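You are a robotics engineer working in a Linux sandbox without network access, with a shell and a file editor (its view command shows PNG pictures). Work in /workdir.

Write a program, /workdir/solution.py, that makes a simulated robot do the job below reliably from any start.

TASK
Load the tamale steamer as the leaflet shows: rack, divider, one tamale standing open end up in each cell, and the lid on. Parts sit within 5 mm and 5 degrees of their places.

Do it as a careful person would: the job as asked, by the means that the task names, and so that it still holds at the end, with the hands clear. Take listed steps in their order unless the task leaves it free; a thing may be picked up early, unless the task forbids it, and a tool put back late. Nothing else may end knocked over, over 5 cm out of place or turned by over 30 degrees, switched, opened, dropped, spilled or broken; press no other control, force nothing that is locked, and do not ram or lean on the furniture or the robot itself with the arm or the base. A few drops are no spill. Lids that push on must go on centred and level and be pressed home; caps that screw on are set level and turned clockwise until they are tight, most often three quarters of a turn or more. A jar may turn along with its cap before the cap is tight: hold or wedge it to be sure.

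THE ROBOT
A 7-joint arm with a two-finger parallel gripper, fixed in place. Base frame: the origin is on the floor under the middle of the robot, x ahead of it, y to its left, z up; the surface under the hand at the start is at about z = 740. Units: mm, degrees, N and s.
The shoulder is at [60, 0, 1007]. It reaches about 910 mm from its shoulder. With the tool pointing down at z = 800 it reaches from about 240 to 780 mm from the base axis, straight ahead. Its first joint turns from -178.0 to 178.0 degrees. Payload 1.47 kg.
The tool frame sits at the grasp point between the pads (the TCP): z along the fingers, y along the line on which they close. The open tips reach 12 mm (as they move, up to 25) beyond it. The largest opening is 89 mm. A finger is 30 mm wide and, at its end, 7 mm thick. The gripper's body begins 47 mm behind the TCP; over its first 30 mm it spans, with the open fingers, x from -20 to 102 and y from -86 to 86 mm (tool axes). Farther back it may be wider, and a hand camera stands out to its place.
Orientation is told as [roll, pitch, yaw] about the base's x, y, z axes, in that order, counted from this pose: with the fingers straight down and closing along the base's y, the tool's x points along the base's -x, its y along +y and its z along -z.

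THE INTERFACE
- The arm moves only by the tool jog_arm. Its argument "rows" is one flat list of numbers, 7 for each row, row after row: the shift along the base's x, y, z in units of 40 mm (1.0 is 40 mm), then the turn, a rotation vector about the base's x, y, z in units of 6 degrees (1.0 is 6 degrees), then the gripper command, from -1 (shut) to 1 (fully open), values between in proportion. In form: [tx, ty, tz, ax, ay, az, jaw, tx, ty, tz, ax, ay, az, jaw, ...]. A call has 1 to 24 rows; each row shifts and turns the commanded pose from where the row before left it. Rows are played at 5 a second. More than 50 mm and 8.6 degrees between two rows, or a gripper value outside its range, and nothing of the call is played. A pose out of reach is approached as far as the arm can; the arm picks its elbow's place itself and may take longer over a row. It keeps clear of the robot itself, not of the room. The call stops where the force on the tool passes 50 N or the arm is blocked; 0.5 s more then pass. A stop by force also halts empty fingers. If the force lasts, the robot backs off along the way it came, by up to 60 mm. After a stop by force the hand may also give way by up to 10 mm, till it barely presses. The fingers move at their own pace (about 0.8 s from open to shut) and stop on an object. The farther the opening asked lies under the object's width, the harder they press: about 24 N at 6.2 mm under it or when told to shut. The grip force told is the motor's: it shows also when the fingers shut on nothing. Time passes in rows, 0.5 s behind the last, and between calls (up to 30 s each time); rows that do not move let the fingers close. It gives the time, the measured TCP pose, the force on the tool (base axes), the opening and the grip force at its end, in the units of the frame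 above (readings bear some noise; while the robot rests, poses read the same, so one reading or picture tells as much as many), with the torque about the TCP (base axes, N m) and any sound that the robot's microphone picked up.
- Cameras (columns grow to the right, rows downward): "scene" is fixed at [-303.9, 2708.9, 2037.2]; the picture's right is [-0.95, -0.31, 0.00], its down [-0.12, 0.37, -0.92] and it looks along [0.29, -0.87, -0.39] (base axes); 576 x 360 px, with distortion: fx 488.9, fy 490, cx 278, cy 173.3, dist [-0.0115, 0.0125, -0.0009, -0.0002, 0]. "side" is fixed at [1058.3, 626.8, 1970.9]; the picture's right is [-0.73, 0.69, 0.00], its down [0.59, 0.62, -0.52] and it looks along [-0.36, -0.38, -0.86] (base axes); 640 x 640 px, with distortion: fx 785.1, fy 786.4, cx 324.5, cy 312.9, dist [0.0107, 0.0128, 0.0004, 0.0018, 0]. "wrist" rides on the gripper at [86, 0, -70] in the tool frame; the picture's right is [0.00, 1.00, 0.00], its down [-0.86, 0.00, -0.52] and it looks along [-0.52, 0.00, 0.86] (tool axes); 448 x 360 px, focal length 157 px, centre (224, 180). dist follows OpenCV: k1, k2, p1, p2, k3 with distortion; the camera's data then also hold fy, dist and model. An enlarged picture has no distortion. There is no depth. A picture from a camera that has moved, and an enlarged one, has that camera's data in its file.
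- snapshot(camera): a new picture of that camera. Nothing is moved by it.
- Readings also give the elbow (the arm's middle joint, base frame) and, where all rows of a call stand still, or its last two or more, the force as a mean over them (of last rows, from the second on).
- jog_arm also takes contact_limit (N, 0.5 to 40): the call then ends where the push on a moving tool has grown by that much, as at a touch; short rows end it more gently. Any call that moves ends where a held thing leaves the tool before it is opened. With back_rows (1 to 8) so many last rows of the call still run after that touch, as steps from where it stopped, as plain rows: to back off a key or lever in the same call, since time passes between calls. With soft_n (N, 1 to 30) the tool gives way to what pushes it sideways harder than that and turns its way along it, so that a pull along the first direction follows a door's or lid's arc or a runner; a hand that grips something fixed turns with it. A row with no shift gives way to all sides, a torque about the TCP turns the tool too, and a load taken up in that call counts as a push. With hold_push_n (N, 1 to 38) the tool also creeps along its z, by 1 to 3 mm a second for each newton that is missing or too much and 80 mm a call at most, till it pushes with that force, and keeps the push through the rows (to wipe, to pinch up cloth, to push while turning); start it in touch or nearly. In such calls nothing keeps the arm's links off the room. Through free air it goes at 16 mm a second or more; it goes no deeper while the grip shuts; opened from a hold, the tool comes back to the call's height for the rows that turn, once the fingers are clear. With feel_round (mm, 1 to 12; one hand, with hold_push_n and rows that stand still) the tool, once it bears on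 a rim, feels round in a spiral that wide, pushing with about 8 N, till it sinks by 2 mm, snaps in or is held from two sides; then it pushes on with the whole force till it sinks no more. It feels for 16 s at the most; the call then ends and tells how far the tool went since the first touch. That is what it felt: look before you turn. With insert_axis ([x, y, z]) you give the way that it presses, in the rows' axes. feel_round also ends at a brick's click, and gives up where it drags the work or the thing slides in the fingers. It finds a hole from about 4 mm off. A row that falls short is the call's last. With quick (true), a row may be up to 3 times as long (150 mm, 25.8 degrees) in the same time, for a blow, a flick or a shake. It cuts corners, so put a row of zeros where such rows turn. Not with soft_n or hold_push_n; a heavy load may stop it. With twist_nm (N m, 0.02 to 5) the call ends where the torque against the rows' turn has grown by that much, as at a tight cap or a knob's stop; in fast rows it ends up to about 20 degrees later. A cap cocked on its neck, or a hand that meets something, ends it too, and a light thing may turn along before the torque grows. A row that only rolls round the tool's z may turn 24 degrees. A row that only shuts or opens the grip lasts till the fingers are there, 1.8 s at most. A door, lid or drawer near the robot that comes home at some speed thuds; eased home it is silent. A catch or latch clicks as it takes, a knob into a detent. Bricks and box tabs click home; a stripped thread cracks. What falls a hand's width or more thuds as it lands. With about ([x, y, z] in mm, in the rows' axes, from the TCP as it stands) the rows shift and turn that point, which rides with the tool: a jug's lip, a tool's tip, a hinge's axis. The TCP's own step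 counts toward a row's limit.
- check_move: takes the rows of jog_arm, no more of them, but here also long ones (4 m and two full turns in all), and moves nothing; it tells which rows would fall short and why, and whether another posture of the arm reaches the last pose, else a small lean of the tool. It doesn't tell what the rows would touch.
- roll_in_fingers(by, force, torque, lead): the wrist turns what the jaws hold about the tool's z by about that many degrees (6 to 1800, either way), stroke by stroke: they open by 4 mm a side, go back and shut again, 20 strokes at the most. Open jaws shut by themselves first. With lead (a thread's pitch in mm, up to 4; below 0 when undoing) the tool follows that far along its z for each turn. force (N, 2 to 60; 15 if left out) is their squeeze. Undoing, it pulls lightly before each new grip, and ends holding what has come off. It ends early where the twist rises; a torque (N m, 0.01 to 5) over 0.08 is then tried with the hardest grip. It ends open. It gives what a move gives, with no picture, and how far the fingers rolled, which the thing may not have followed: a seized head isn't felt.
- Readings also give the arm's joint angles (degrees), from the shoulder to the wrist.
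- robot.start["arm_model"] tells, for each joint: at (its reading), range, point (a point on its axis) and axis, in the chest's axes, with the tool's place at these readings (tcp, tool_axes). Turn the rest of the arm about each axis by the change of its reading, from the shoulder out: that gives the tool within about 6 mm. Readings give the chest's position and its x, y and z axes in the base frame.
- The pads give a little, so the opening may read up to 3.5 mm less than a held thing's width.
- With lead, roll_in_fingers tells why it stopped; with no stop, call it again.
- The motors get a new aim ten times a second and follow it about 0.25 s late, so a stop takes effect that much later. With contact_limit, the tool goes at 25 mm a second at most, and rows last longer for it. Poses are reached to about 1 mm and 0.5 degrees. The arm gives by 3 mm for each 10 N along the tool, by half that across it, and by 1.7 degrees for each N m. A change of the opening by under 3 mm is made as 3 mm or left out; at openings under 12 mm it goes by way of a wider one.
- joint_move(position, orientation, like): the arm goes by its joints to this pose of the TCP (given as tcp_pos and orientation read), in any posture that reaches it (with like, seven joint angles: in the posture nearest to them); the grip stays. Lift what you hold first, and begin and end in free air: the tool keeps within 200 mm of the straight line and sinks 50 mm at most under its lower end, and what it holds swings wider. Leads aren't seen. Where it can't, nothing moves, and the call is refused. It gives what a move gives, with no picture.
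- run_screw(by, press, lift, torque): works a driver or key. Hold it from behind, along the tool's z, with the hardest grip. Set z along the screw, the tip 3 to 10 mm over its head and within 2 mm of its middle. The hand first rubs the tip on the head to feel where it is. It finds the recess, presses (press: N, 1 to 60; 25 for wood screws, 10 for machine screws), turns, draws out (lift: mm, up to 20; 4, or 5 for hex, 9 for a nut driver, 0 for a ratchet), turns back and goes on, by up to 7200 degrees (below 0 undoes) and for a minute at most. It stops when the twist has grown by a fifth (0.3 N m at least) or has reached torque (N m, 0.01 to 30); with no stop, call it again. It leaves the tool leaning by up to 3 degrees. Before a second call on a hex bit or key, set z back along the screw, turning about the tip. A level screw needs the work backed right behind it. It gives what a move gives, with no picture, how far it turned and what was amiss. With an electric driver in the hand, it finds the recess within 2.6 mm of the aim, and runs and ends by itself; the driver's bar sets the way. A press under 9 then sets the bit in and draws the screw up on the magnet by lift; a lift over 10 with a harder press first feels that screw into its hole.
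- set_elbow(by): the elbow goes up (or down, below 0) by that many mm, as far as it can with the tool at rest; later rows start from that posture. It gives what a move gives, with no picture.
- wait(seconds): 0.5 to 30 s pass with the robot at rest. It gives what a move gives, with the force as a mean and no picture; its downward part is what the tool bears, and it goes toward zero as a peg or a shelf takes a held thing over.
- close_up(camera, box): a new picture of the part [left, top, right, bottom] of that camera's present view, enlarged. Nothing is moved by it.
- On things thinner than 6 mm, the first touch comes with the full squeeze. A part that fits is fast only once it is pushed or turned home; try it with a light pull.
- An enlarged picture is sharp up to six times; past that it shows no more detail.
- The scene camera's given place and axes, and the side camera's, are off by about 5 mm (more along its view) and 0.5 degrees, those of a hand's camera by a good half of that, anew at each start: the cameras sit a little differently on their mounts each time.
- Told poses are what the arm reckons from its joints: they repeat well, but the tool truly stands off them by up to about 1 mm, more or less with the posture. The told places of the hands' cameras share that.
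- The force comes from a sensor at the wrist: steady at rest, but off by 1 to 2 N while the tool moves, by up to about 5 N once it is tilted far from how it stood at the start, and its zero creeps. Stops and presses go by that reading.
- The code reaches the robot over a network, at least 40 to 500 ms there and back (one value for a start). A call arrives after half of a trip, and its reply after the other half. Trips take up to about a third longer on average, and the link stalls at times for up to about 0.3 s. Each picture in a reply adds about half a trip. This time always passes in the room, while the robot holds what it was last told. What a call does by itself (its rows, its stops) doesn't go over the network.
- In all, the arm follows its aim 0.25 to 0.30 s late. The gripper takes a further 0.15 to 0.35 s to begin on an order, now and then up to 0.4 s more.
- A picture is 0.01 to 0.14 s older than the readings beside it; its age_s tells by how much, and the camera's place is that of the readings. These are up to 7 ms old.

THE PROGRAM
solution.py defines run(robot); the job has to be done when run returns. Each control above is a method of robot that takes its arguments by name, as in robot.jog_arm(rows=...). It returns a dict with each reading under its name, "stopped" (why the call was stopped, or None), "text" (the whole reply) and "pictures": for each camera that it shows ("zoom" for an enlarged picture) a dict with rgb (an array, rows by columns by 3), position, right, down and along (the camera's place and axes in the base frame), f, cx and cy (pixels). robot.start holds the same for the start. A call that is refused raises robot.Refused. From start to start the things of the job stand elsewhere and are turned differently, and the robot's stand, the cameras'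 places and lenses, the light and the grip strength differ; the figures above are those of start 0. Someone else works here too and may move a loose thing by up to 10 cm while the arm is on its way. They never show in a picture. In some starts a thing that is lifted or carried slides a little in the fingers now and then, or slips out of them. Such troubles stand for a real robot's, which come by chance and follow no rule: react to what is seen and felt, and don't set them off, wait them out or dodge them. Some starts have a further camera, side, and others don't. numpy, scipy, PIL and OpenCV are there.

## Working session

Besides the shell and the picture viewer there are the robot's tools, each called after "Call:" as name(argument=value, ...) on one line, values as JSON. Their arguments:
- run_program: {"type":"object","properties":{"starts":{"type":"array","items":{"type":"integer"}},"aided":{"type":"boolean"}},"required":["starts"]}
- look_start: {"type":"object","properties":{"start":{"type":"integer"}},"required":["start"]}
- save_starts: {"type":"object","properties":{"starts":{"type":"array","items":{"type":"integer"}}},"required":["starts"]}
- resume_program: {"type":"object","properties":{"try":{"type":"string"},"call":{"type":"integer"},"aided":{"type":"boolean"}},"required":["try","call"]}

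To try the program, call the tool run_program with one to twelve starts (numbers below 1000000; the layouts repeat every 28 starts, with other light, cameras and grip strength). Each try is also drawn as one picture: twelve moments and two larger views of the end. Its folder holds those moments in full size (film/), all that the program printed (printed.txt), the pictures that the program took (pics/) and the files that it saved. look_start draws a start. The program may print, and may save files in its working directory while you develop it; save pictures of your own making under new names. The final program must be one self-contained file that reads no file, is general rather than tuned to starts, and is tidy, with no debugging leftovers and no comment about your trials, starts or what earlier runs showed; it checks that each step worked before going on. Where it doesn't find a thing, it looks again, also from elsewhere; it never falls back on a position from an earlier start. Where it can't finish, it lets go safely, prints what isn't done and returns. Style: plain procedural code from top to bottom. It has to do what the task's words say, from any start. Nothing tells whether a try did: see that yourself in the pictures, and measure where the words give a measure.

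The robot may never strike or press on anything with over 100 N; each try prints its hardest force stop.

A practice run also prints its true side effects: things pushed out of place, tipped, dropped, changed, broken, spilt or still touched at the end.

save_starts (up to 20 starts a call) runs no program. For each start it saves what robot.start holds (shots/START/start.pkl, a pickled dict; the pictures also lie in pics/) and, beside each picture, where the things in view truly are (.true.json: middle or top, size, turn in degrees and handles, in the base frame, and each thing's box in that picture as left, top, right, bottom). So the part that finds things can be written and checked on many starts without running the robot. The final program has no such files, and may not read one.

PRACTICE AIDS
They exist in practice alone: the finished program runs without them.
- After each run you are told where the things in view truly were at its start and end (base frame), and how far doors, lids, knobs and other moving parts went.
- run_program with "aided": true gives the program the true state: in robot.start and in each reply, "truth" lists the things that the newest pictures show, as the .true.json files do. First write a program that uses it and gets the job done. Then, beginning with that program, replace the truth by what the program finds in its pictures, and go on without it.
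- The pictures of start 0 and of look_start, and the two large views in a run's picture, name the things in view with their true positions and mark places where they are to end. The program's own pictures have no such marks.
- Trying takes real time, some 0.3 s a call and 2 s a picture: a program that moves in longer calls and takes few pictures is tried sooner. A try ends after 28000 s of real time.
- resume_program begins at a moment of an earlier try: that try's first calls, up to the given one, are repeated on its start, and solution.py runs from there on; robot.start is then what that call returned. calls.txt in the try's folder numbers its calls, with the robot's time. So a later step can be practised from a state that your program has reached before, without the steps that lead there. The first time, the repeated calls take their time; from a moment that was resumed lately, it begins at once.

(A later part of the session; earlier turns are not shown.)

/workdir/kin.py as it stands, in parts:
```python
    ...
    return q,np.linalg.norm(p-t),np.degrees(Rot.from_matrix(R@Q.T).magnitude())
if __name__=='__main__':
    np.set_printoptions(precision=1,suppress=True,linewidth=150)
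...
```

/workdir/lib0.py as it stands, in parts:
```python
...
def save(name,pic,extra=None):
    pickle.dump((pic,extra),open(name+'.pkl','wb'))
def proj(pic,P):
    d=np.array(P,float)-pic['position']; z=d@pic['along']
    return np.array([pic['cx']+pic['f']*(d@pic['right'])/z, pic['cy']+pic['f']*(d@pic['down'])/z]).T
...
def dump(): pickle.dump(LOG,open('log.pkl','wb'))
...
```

View /workdir/viz/a.png

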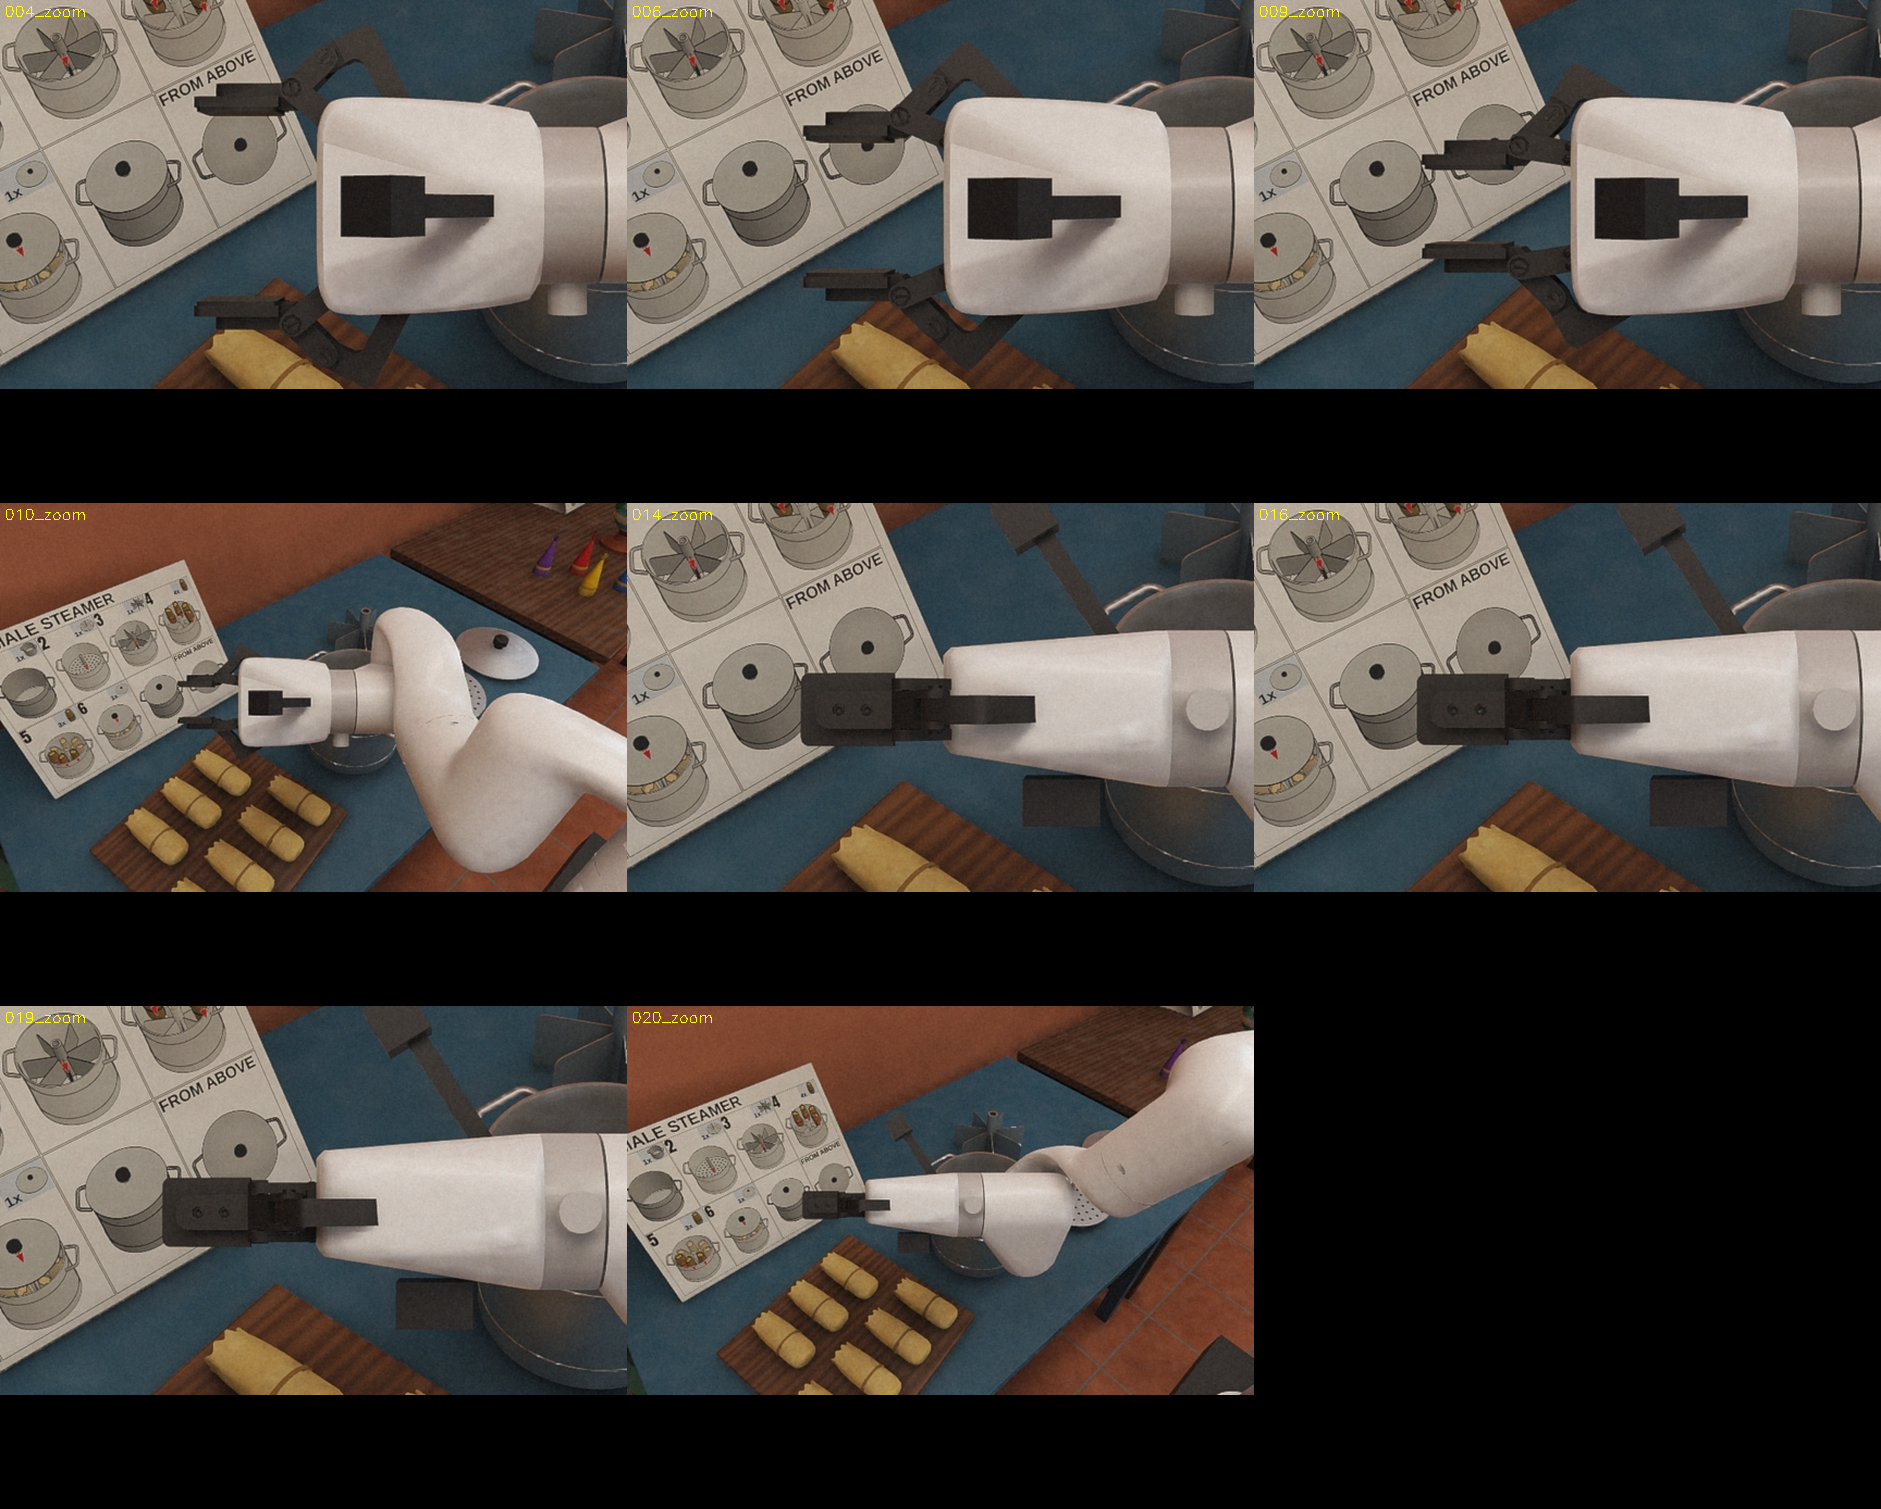

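View /workdir/viz/b.png

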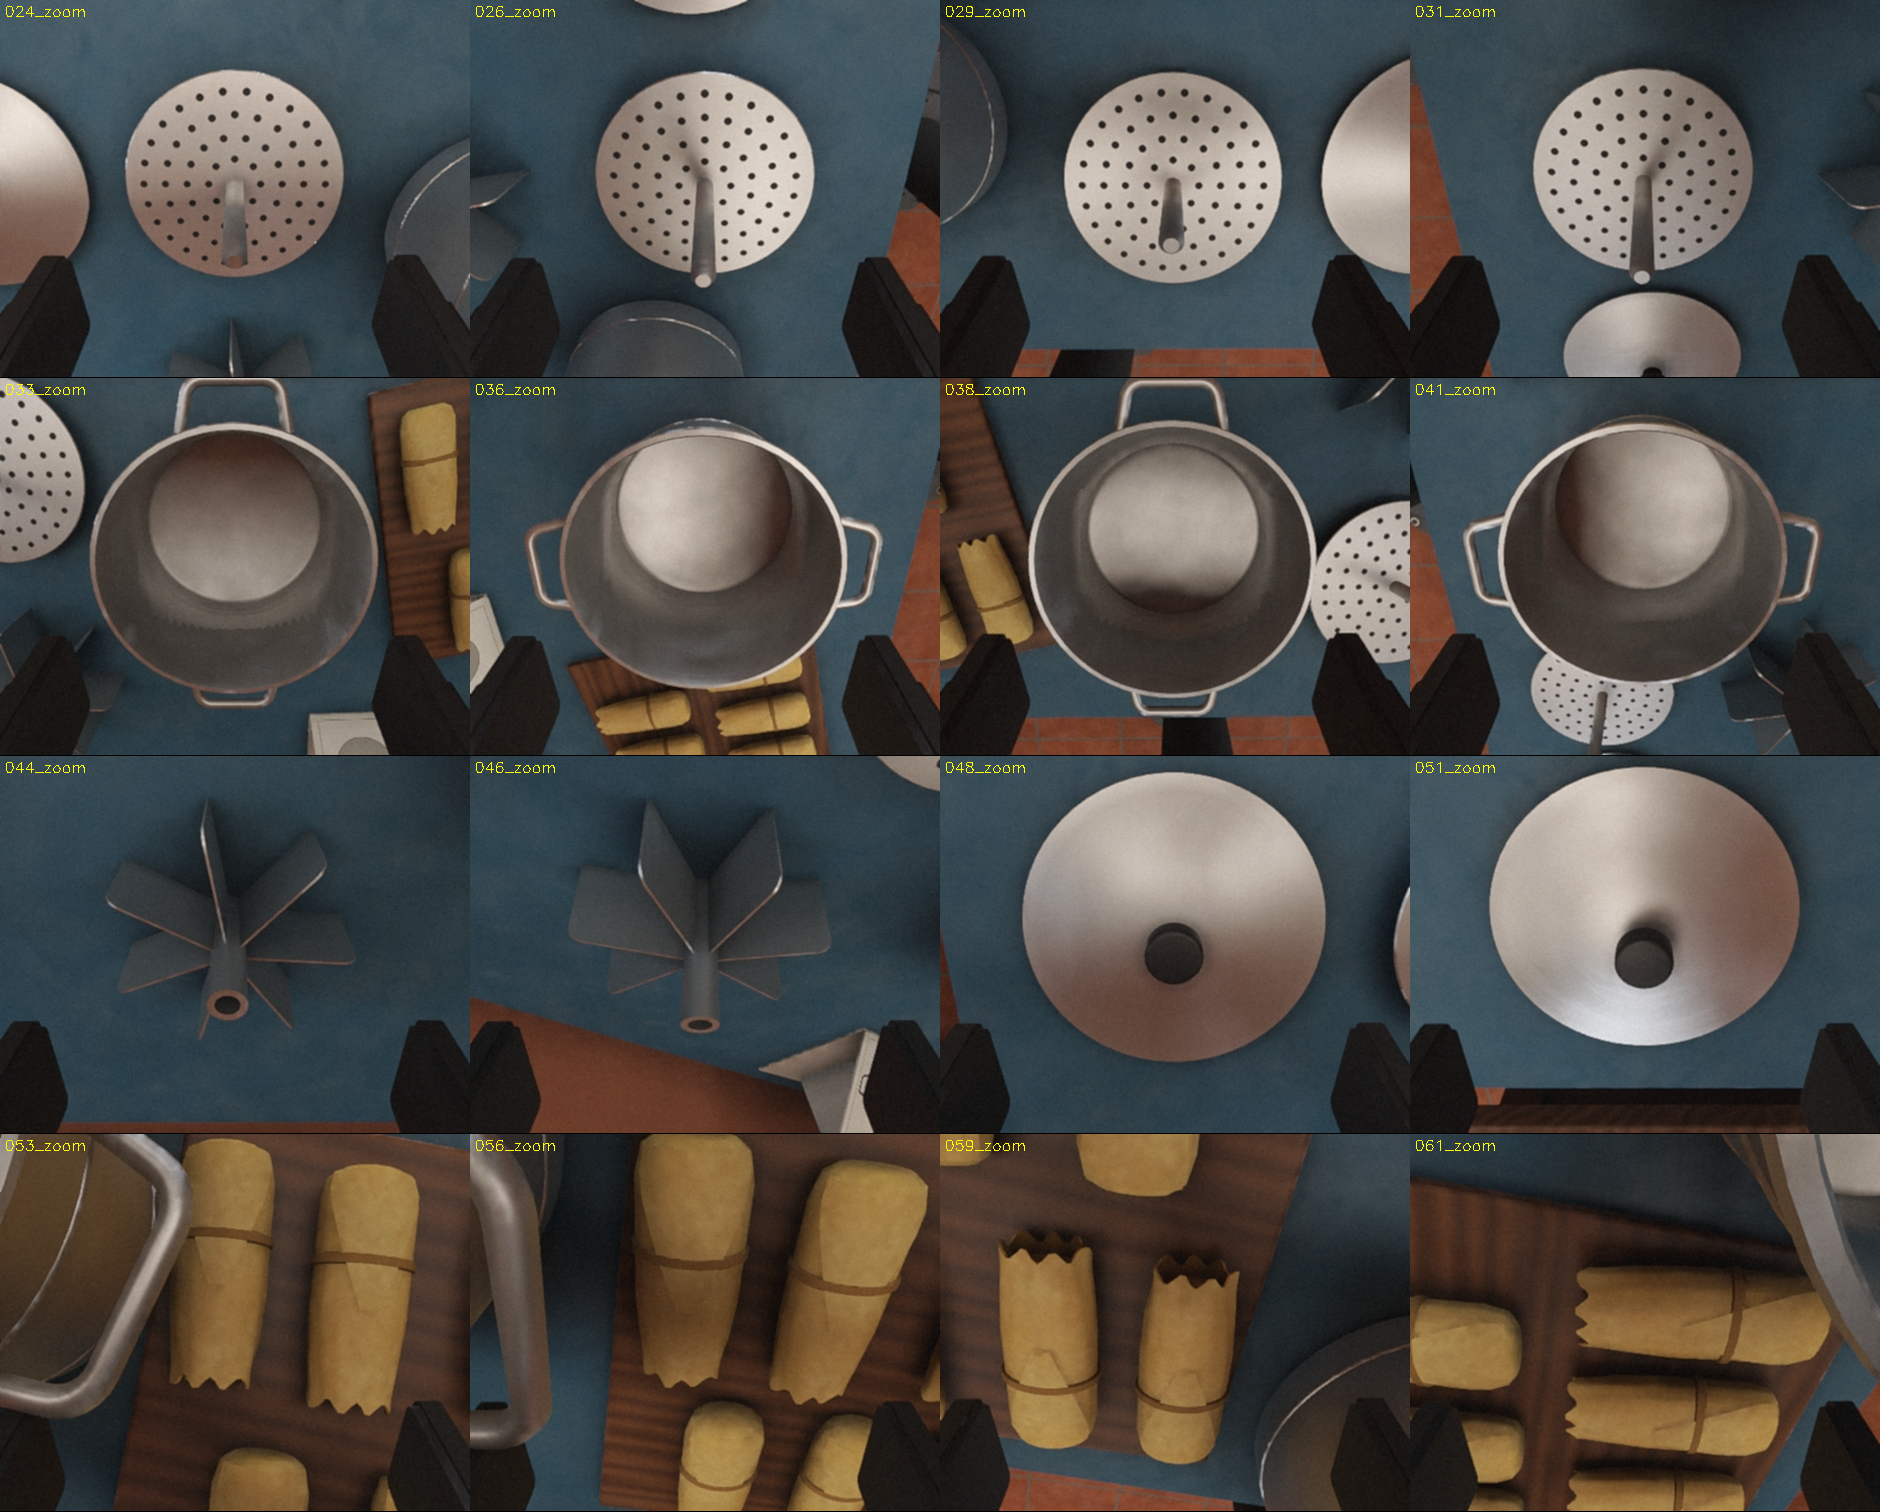

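```bash
cd /workdir; cat > meas.py <<'E'
import numpy as np, pickle, cv2
from scipy.spatial.transform import Rotation as Rot
from scipy.optimize import least_squares
from scipy.spatial import cKDTree
from PIL import Image
np.set_printoptions(precision=2,suppress=True,linewidth=160)
def cam(e,c):
    p=e['pic']; A=np.array([p['right'],p['down'],p['along']]).T
    u,_,vt=np.linalg.svd(A);A=u@vt
    return p['position']+A@c[:3], A@Rot.from_rotvec(c[3:6],degrees=True).as_matrix(), p['f']*(1+(c[6] if len(c)>6 else 0)), np.array([p['cx'],p['cy']])
def proj(C,P):
    d=(np.asarray(P,float)-C[0])@C[1]; return C[3]+C[2]*d[...,:2]/d[...,2:]
def back(C,uv,z):
    uv=np.asarray(uv,float)
    d=np.concatenate([(uv-C[3])/C[2],np.ones(uv.shape[:-1]+(1,))],-1)@C[1].T
    return C[0]+d*((z-C[0][2])/d[...,2:])
def rect(e,C,o,ex,ey,half,res):
    g=np.arange(-half,half+1e-6,res); P=np.array(o)+g[None,:,None]*np.array(ex)+g[:,None,None]*np.array(ey)
    uv=proj(C,P).astype(np.float32)
    return cv2.remap(e['pic']['rgb'],uv[...,0],uv[...,1],cv2.INTER_CUBIC)
def dots(e,C,c,z):
    g=cv2.cvtColor(e['pic']['rgb'],cv2.COLOR_RGB2GRAY).astype(np.float32)
    bg=cv2.morphologyEx(cv2.GaussianBlur(g,(0,0),.7),cv2.MORPH_CLOSE,cv2.getStructuringElement(cv2.MORPH_ELLIPSE,(13,13)))
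    d=1-g/bg
    n,lab,st,ce=cv2.connectedComponentsWithStats((d>.4).astype(np.uint8))
    out=[]
    for i in range(1,n):
        if not 10<st[i,4]<90 or max(st[i,2:4])>11: continue
        m=cv2.dilate((lab==i).astype(np.uint8),np.ones((3,3)))*np.maximum(d-.15,0); v,u=np.nonzero(m); w=m[v,u]
        uv=np.array([u@w,v@w])/w.sum()
        if np.linalg.norm(back(C,uv,z)[:2]-c)<84: out.append(uv)
    return np.array(out)
if __name__=='__main__':
    L=pickle.load(open('runs/007_start8/log.pkl','rb'))
    E=[e for e in L if e['tag']=='rack']
    c=np.zeros(6); z=768
    D=[dots(e,cam(e,c),[531,-184],z) for e in E]; print([len(d) for d in D])
    W=[back(cam(e,c),d,z)[:,:2] for e,d in zip(E,D)]
    pairs=[]
    for i in range(4):
        for j in range(i):
            dd,k=cKDTree(W[j]).query(W[i]); pairs.append((i,j,np.nonzero(dd<8)[0],k[dd<8])); print(i,j,np.median(dd))
    def res(x):
        W=[back(cam(e,x[1:]),d,x[0])[:,:2] for e,d in zip(E,D)]
        return np.concatenate([(W[i][a]-W[j][b]).ravel() for i,j,a,b in pairs]+[x[1:4]/3*.5,x[4:7]/.3*.5])
    s=least_squares(res,np.r_[z,c],loss='soft_l1',f_scale=.5); print(s.x,np.std(s.fun),np.sqrt(np.diag(np.linalg.inv(s.jac.T@s.jac)))*.4)
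    W=[back(cam(e,s.x[1:]),d,s.x[0])[:,:2] for e,d in zip(E,D)]
    for w in W:
        d=w-[531,-184]; r=np.hypot(*d.T); 
    for i,j,a,b in pairs: print(i,j,np.median(W[i][a]-W[j][b],0))
    d=W[2]-[531,-184]; r=np.hypot(*d.T); a=np.degrees(np.arctan2(d[:,1],d[:,0])); o=np.lexsort((a,np.round(r/18.5))); print(np.c_[r,a][o].T)
    pickle.dump(s.x,open('viz/cal8.pkl','wb'))
    H=[e for e in L if e['tag'].startswith('hand')]
    ims=[]
    for k in (0,1,2,6):
        e=H[k]; ax=1 if k<4 else 0
        im=rect(e,cam(e,np.zeros(6)),e['p']-e['R'][:,2]*50,e['R'][:,2],e['R'][:,ax],110,.25)
        im=(255*(im/255.)**.6).astype(np.uint8)
        for t in range(0,881,40):
            im[t,::4]=(0,255,0); im[::4,t]=(0,255,0); cv2.putText(im,str(t//4-160),(t,12),0,.4,(255,255,0)); cv2.putText(im,str(t//4-110),(0,t),0,.4,(255,255,0))
        ims.append(im)
    Image.fromarray(np.vstack([np.hstack(ims[:2]),np.hstack(ims[2:])])).save('viz/a.png')
E
python3 meas.py
```

```text
[62, 64, 64, 64]
1 0 4.201919901060174
2 0 5.413623094632413
2 1 4.002062170170036
3 0 4.147950086388534
3 1 5.7865594101222655
3 2 3.533820223249275
[764.96   1.57   0.84 -33.32  -0.09   0.09   0.  ] 0.24929275726683497 [ 0.58  0.52  0.32 13.87  0.05  0.09  0.19]
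1 0 [0.24 0.07]
2 0 [ 0.07 -0.02]
2 1 [-0.17 -0.07]
3 0 [0.22 0.01]
3 1 [-0.02 -0.07]
3 2 [ 0.14 -0.  ]
[[  23.87   23.03   22.89   23.39   24.2    24.91   25.14   43.93   43.5    43.1    42.88   42.97   43.12   43.54   44.1    44.54   44.94   45.11   45.1
    64.27   64.02   63.66   63.24   63.06   62.88   62.94   63.     63.06   63.36   63.61   64.05   64.41   64.63   83.15   83.05   82.91   82.81   82.78
    82.89   83.01   83.09   64.86   65.     65.15   65.13   64.84   84.39   84.14   83.96   83.69   83.4    83.34   83.65   83.93   84.17   84.43   84.67
    84.92   84.95   85.07   85.04   85.08   84.84   84.63]
 [-137.65  -91.63  -44.53    2.21   47.7    91.58  134.52 -142.82 -116.94  -90.86  -64.54  -38.17  -11.89   14.32   40.07   65.64   90.92  115.92  140.98
  -162.89 -144.94 -126.91 -108.82  -90.56  -72.21  -53.91  -35.64  -17.42    0.87   19.05   37.04   54.98   72.78 -104.46  -90.41  -76.4   -62.39  -48.35
   -34.28  -20.38   -6.35   90.67  108.39  126.03  143.68  161.37 -173.68 -159.9  -146.19 -132.22 -118.32    7.65   21.58   35.37   49.21   63.02   76.72
    90.5   104.19  117.82  131.51  145.21  158.74  172.49]]
```

View /workdir/viz/a.png

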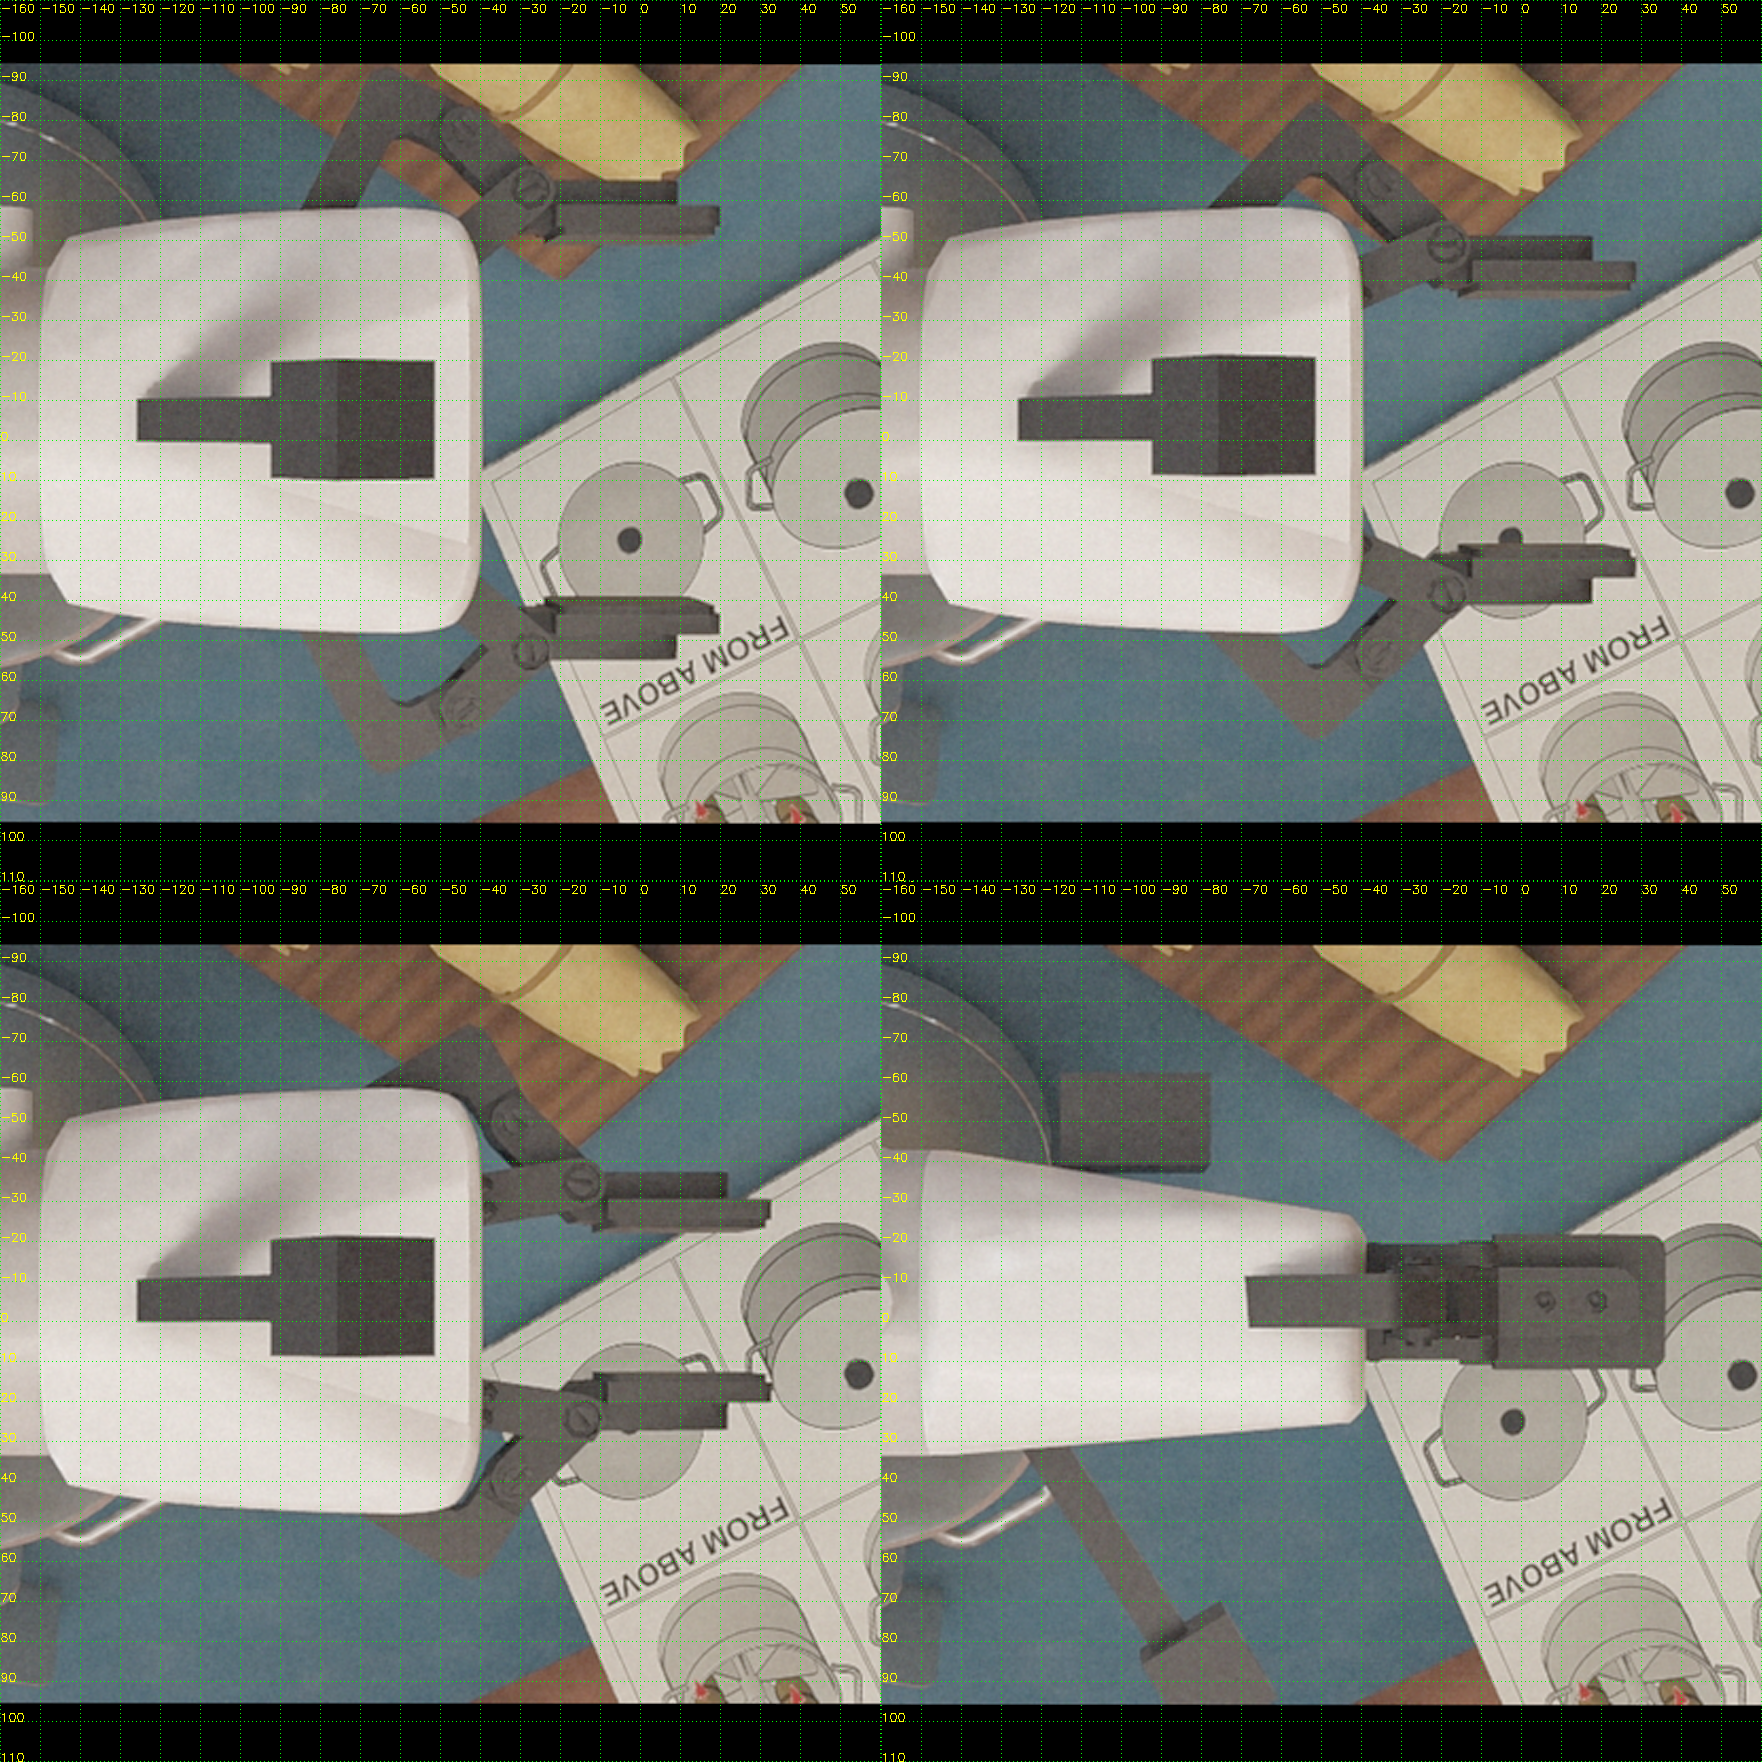

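```bash
cd /workdir; cat > m2.py <<'E'
from meas import *
L=pickle.load(open('runs/007_start8/log.pkl','rb'))
E=[e for e in L if e['tag']=='rack']
c=np.zeros(6); z=765
D=[dots(e,cam(e,c),[531,-184],z) for e in E]
def pat(x,y,yaw,z,s=90):
    P=[]
    for r,n in ((.24,8),(.44,14),(.64,20),(.84,26)):
        a=np.radians(yaw)+np.arange(n)*2*np.pi/n
        P+=list(np.c_[x+s*r*np.cos(a),y+s*r*np.sin(a),np.full(n,z)])
    return np.array(P)
x=np.r_[531,-184,-90,765,c]
idx=[cKDTree(pat(*x[:4])[:,:2]).query(back(cam(e,c),d,z)[:,:2])[1] for e,d in zip(E,D)]
def res(x):
    P=pat(*x[:4])
    return np.concatenate([(proj(cam(e,x[4:]),P[k])-d).ravel() for e,d,k in zip(E,D,idx)]+[x[4:7]/3*.5,x[7:10]/.3*.5])
s=least_squares(res,x,loss='soft_l1',f_scale=.5); print(s.x,np.std(s.fun),np.sqrt(np.diag(np.linalg.inv(s.jac.T@s.jac)))*.4)
c=s.x[4:]; pickle.dump(c,open('viz/cal8.pkl','wb'))
def grid(im,half,res,step=10):
    im=(255*(im/255.)**.7).astype(np.uint8)
    for t in np.arange(-half,half+1,step):
        k=int(round((t+half)/res)); im[k,::5]=(0,255,0); im[::5,k]=(0,255,0); cv2.putText(im,str(int(t)),(k,12),0,.35,(255,255,0)); cv2.putText(im,str(int(-t)),(0,k),0,.35,(255,255,0))
    return im
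ims=[]
def add(tag,k,o,ex,ey,half=110):
    e=[e for e in L if e['tag']==tag][k]; ims.append(grid(rect(e,cam(e,c),o,ex,ey,half,half/300),half,half/300))
X=[1,0,0];Y=[0,-1,0];Z=[0,0,-1]
add('rack',2,[531,-184,s.x[3]],X,Y)
add('pot',2,[585,50,898],X,Y,140)
add('div',0,[772,-170,852],X,Y,50)
a=np.radians(-94+360/7*1); add('div',0,[772,-170,790],[np.cos(a),np.sin(a),0],Z,100)
a=np.radians(-94); add('div',1,[772,-170,790],[np.cos(a),np.sin(a),0],Z,100)
add('lid',0,[540,-410,750],X,Y)
Image.fromarray(np.vstack([np.hstack(ims[:3]),np.hstack(ims[3:])])).save('viz/a.png')
E
python3 m2.py
```

```text
[ 530.46 -183.14  -90.    766.15    1.38    0.85   -0.29   -0.09    0.09    0.03] 0.12570713459200228 [0.03 0.02 0.23 0.34 0.63 0.54 0.34 0.09 0.12 0.22]
```

View /workdir/viz/a.png

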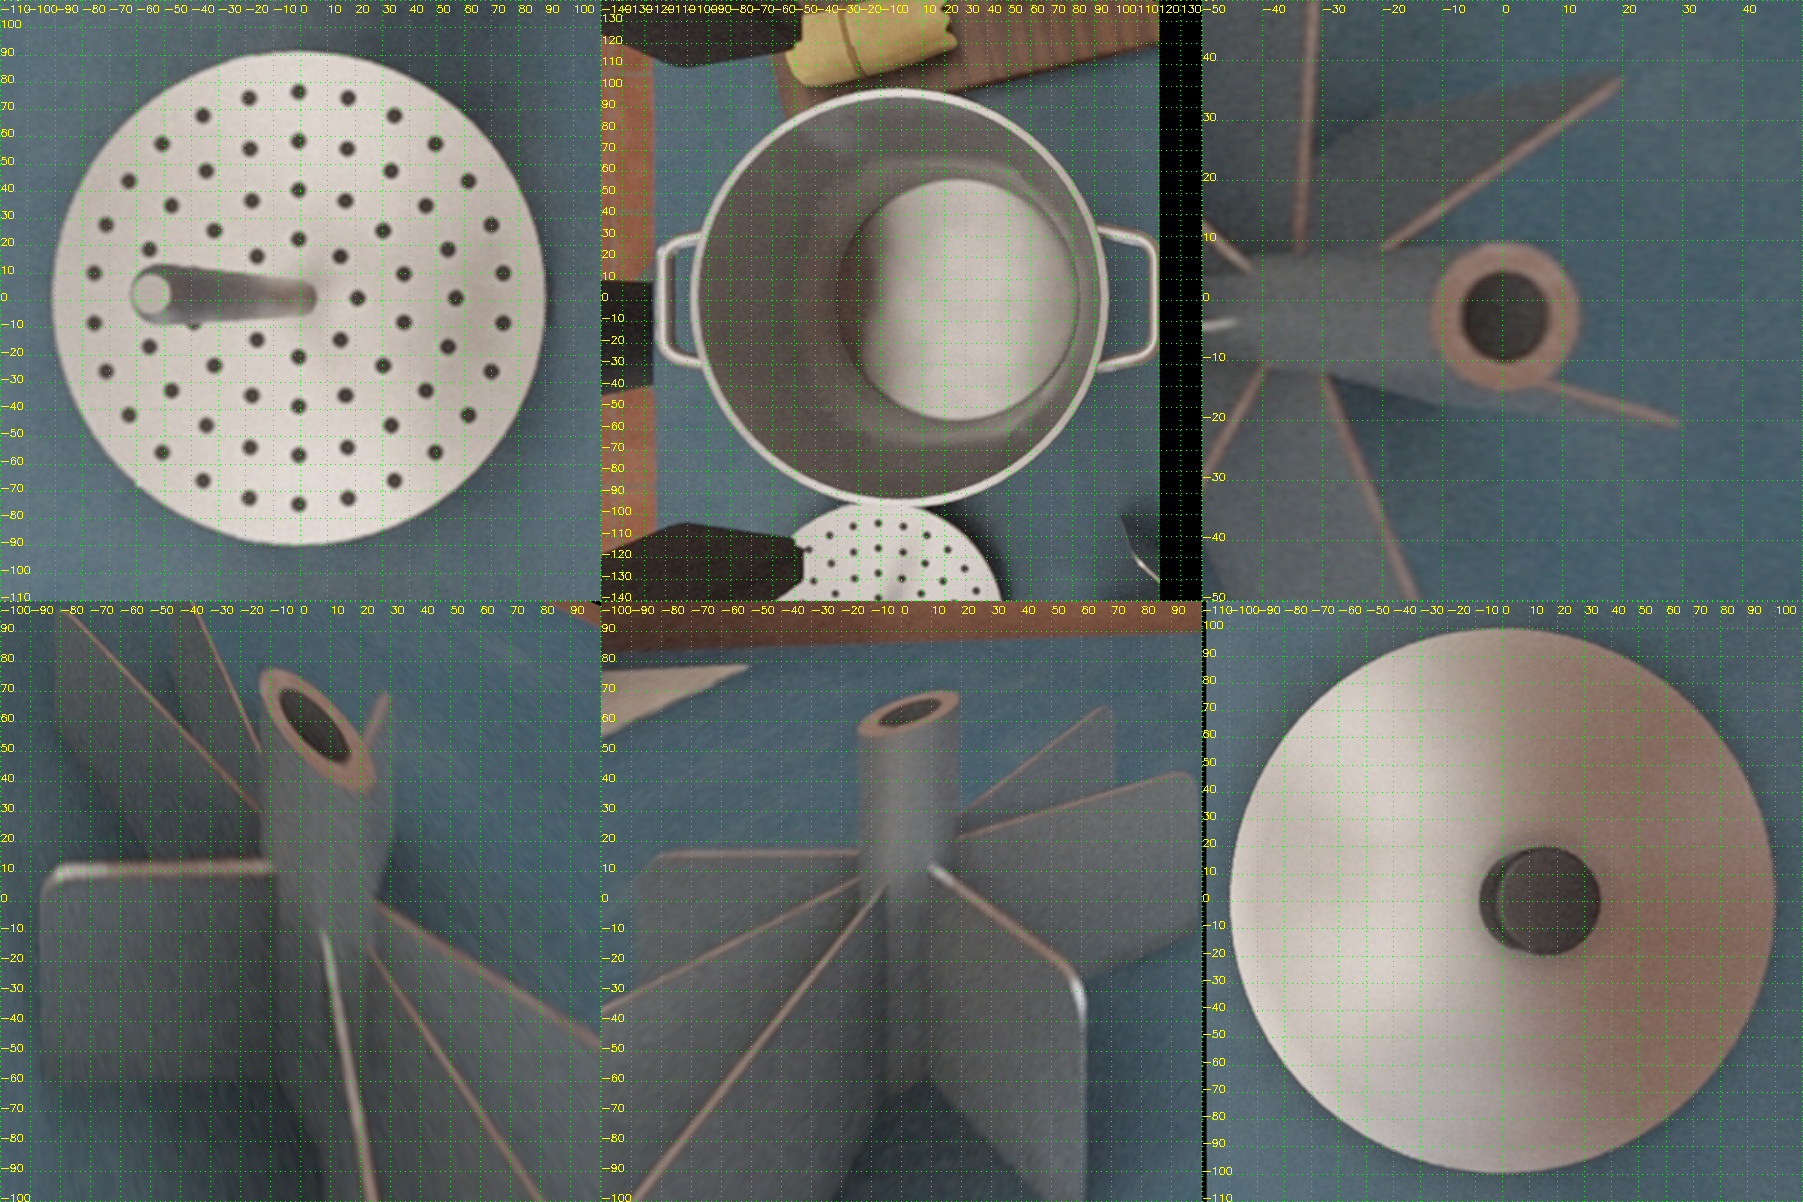

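```bash
cd /workdir; cat > m3.py <<'E'
from meas import *
import json
L=pickle.load(open('runs/007_start8/log.pkl','rb')); c=pickle.load(open('viz/cal8.pkl','rb'))
def grid(im,half,res,step=10):
    im=(255*(im/255.)**.7).astype(np.uint8)
    for t in np.arange(-half,half+1,step):
        k=int(round((t+half)/res)); im[k,::5]=(0,255,0); im[::5,k]=(0,255,0); cv2.putText(im,str(int(t)),(k,12),0,.35,(255,255,0)); cv2.putText(im,str(int(-t)),(0,k),0,.35,(255,255,0))
    return im
ims=[]
def load(run,n):
    import glob
    f=glob.glob(f'runs/{run}/pics/{n:03d}_*.png')[0]; d=json.load(open(f[:-3]+'json')); d={k:np.array(v) if isinstance(v,list) else v for k,v in d.items()}; d['rgb']=np.array(Image.open(f).convert('RGB')); return dict(pic=d)
def add(e,o,ex,ey,half=70):
    ims.append(grid(rect(e,cam(e,c),o,ex,ey,half,half/300),half,half/300))
def d(a): a=np.radians(a); return np.array([np.cos(a),np.sin(a),0])
if __name__=='__main__':
    E=[e for e in L if e['tag']=='tam']
    for e in E: print([(t['centre'],t['yaw']) for t in e['truth'] if 'husk' in t['name']])
    add(E[0],[480,368,768.5],d(-83),-d(7))
    add(E[2],[480,368,768.5],d(-83),-d(7))
    add(E[3],[480,368,768.5],d(-83),-d(7))
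    add(load('006_start8',29),[669,311,809],d(-62),[0,0,-1])
    add(load('004_start8',47),[510,312,768.5],d(-77),-d(13))
    e=load('006_start8',4); add(e,[663,308,768.5],d(-77),-d(13))
    Image.fromarray(np.vstack([np.hstack(ims[:3]),np.hstack(ims[3:])])).save('viz/a.png')
E
python3 m3.py; grep -o "leaflet[^}]*" runs/00[4-7]*/printed.txt | head -3; python3 - <<'E'
import pickle
L=pickle.load(open('/workdir/runs/007_start8/log.pkl','rb'))
print({str(t) for e in L for t in e['truth'] if 'leaf' in t['name']})
E
```

```text
[([464.0, 533.0, 769.0], -82.0), ([470.0, 452.0, 768.0], -83.0), ([480.0, 368.0, 768.0], -83.0), ([484.0, 300.0, 768.0], -82.0), ([616.0, 503.0, 768.0], -86.0), ([620.0, 426.0, 768.0], -84.0), ([626.0, 347.0, 768.0], -83.0)]
[([464.0, 533.0, 769.0], -82.0), ([470.0, 452.0, 768.0], -83.0), ([480.0, 368.0, 768.0], -83.0), ([484.0, 300.0, 768.0], -82.0), ([616.0, 503.0, 768.0], -86.0), ([620.0, 426.0, 768.0], -84.0), ([626.0, 347.0, 768.0], -83.0)]
[([464.0, 533.0, 769.0], -82.0), ([470.0, 452.0, 768.0], -83.0), ([480.0, 368.0, 768.0], -83.0), ([484.0, 300.0, 768.0], -82.0), ([616.0, 503.0, 768.0], -86.0), ([620.0, 426.0, 768.0], -84.0), ([626.0, 347.0, 768.0], -83.0)]
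[([464.0, 533.0, 769.0], -82.0), ([470.0, 452.0, 768.0], -83.0), ([480.0, 368.0, 768.0], -83.0), ([484.0, 300.0, 768.0], -82.0), ([616.0, 503.0, 768.0], -86.0), ([620.0, 426.0, 768.0], -84.0), ([626.0, 347.0, 768.0], -83.0)]
{"{'name': 'steamer leaflet', 'centre': [927.0, 360.0, 873.0], 'size': [420.0, 193.0, 265.0], 'yaw': -88.0, 'tilt': 0, 'foot_top_z': [740.0, 1005.0]}"}
```

View /workdir/viz/a.png

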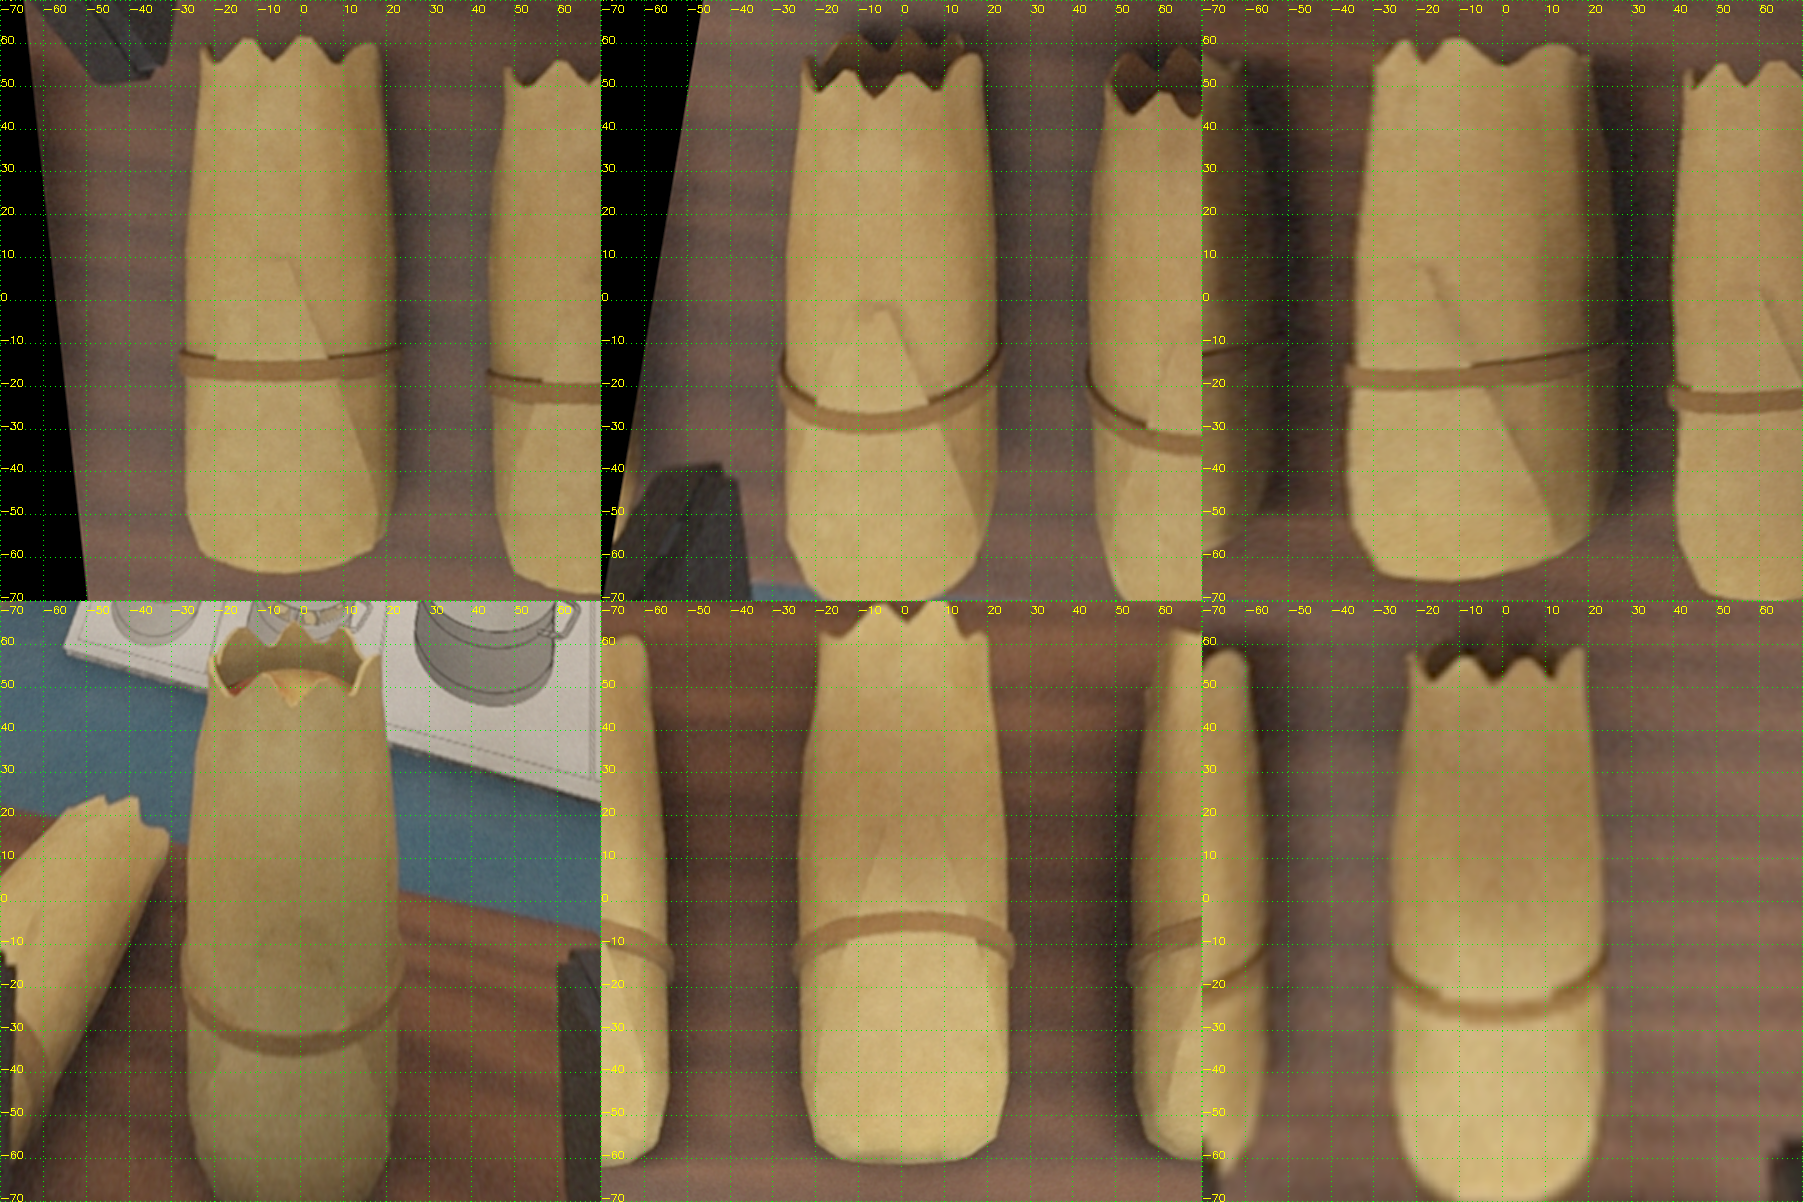

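```bash
cd /workdir; cat > m4.py <<'E'
from m3 import *
# leaflet plane from its corners, then rectified panels
A=load('005_start8',6); B=load('006_start8',33)
Image.fromarray(np.hstack([cv2.resize(A['pic']['rgb'],None,fx=2,fy=2),cv2.resize(B['pic']['rgb'],None,fx=2,fy=2)])).save('viz/b.png')
def corners(e,pts):
    g=cv2.cvtColor(e['pic']['rgb'],cv2.COLOR_RGB2GRAY); return cv2.cornerSubPix(g,np.array(pts,np.float32),(3,3),(-1,-1),(3,30,.01))
a=corners(A,[(70.5,127),(327,121.5),(99,284)]); b=corners(B,[(221,27),(402,4),(177,150),(342,193)]); print(a,b)
def model(x):
    cx,cy,yaw,lean,Ln,W=x; f=d(yaw); s=d(yaw+90); up=f*np.sin(np.radians(lean))+np.array([0,0,1])*np.cos(np.radians(lean)); o=np.array([cx,cy,741])
    return np.array([o+s*W/2+up*Ln,o-s*W/2+up*Ln,o+s*W/2,o-s*W/2]),o,s,up
def res(x):
    P=model(x)[0]; return np.r_[(proj(cam(A,c),P[:3])-a).ravel(),(proj(cam(B,c),P)-b).ravel()]
s=least_squares(res,[830,360,2,28,297,420]); print(s.x,s.fun)
P,o,sd,up=model(s.x); ims=[]
for n,u in ((7,-150),(8,-50)):
    e=load('005_start8',n); ims.append(rect(e,cam(e,c),o+sd*u+up*190,-sd,-up,55,.125))
Image.fromarray(np.hstack(ims)).save('viz/a.png'); pickle.dump((ims,s.x),open('viz/leaf.pkl','wb'))
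E
python3 m4.py
```

```text
[[ 69.35 126.77]
 [327.64 121.47]
 [ 99.   284.  ]] [[221.  27.]
 [402.   4.]
 [177. 150.]
 [342. 193.]]
[829.5  362.95   0.33  30.82 311.58 406.46] [ 11.27  -5.03  -5.41  -1.68   8.18  -1.48 -27.59   1.54   5.62   1.64  -7.01   1.    -3.36   3.74]
```

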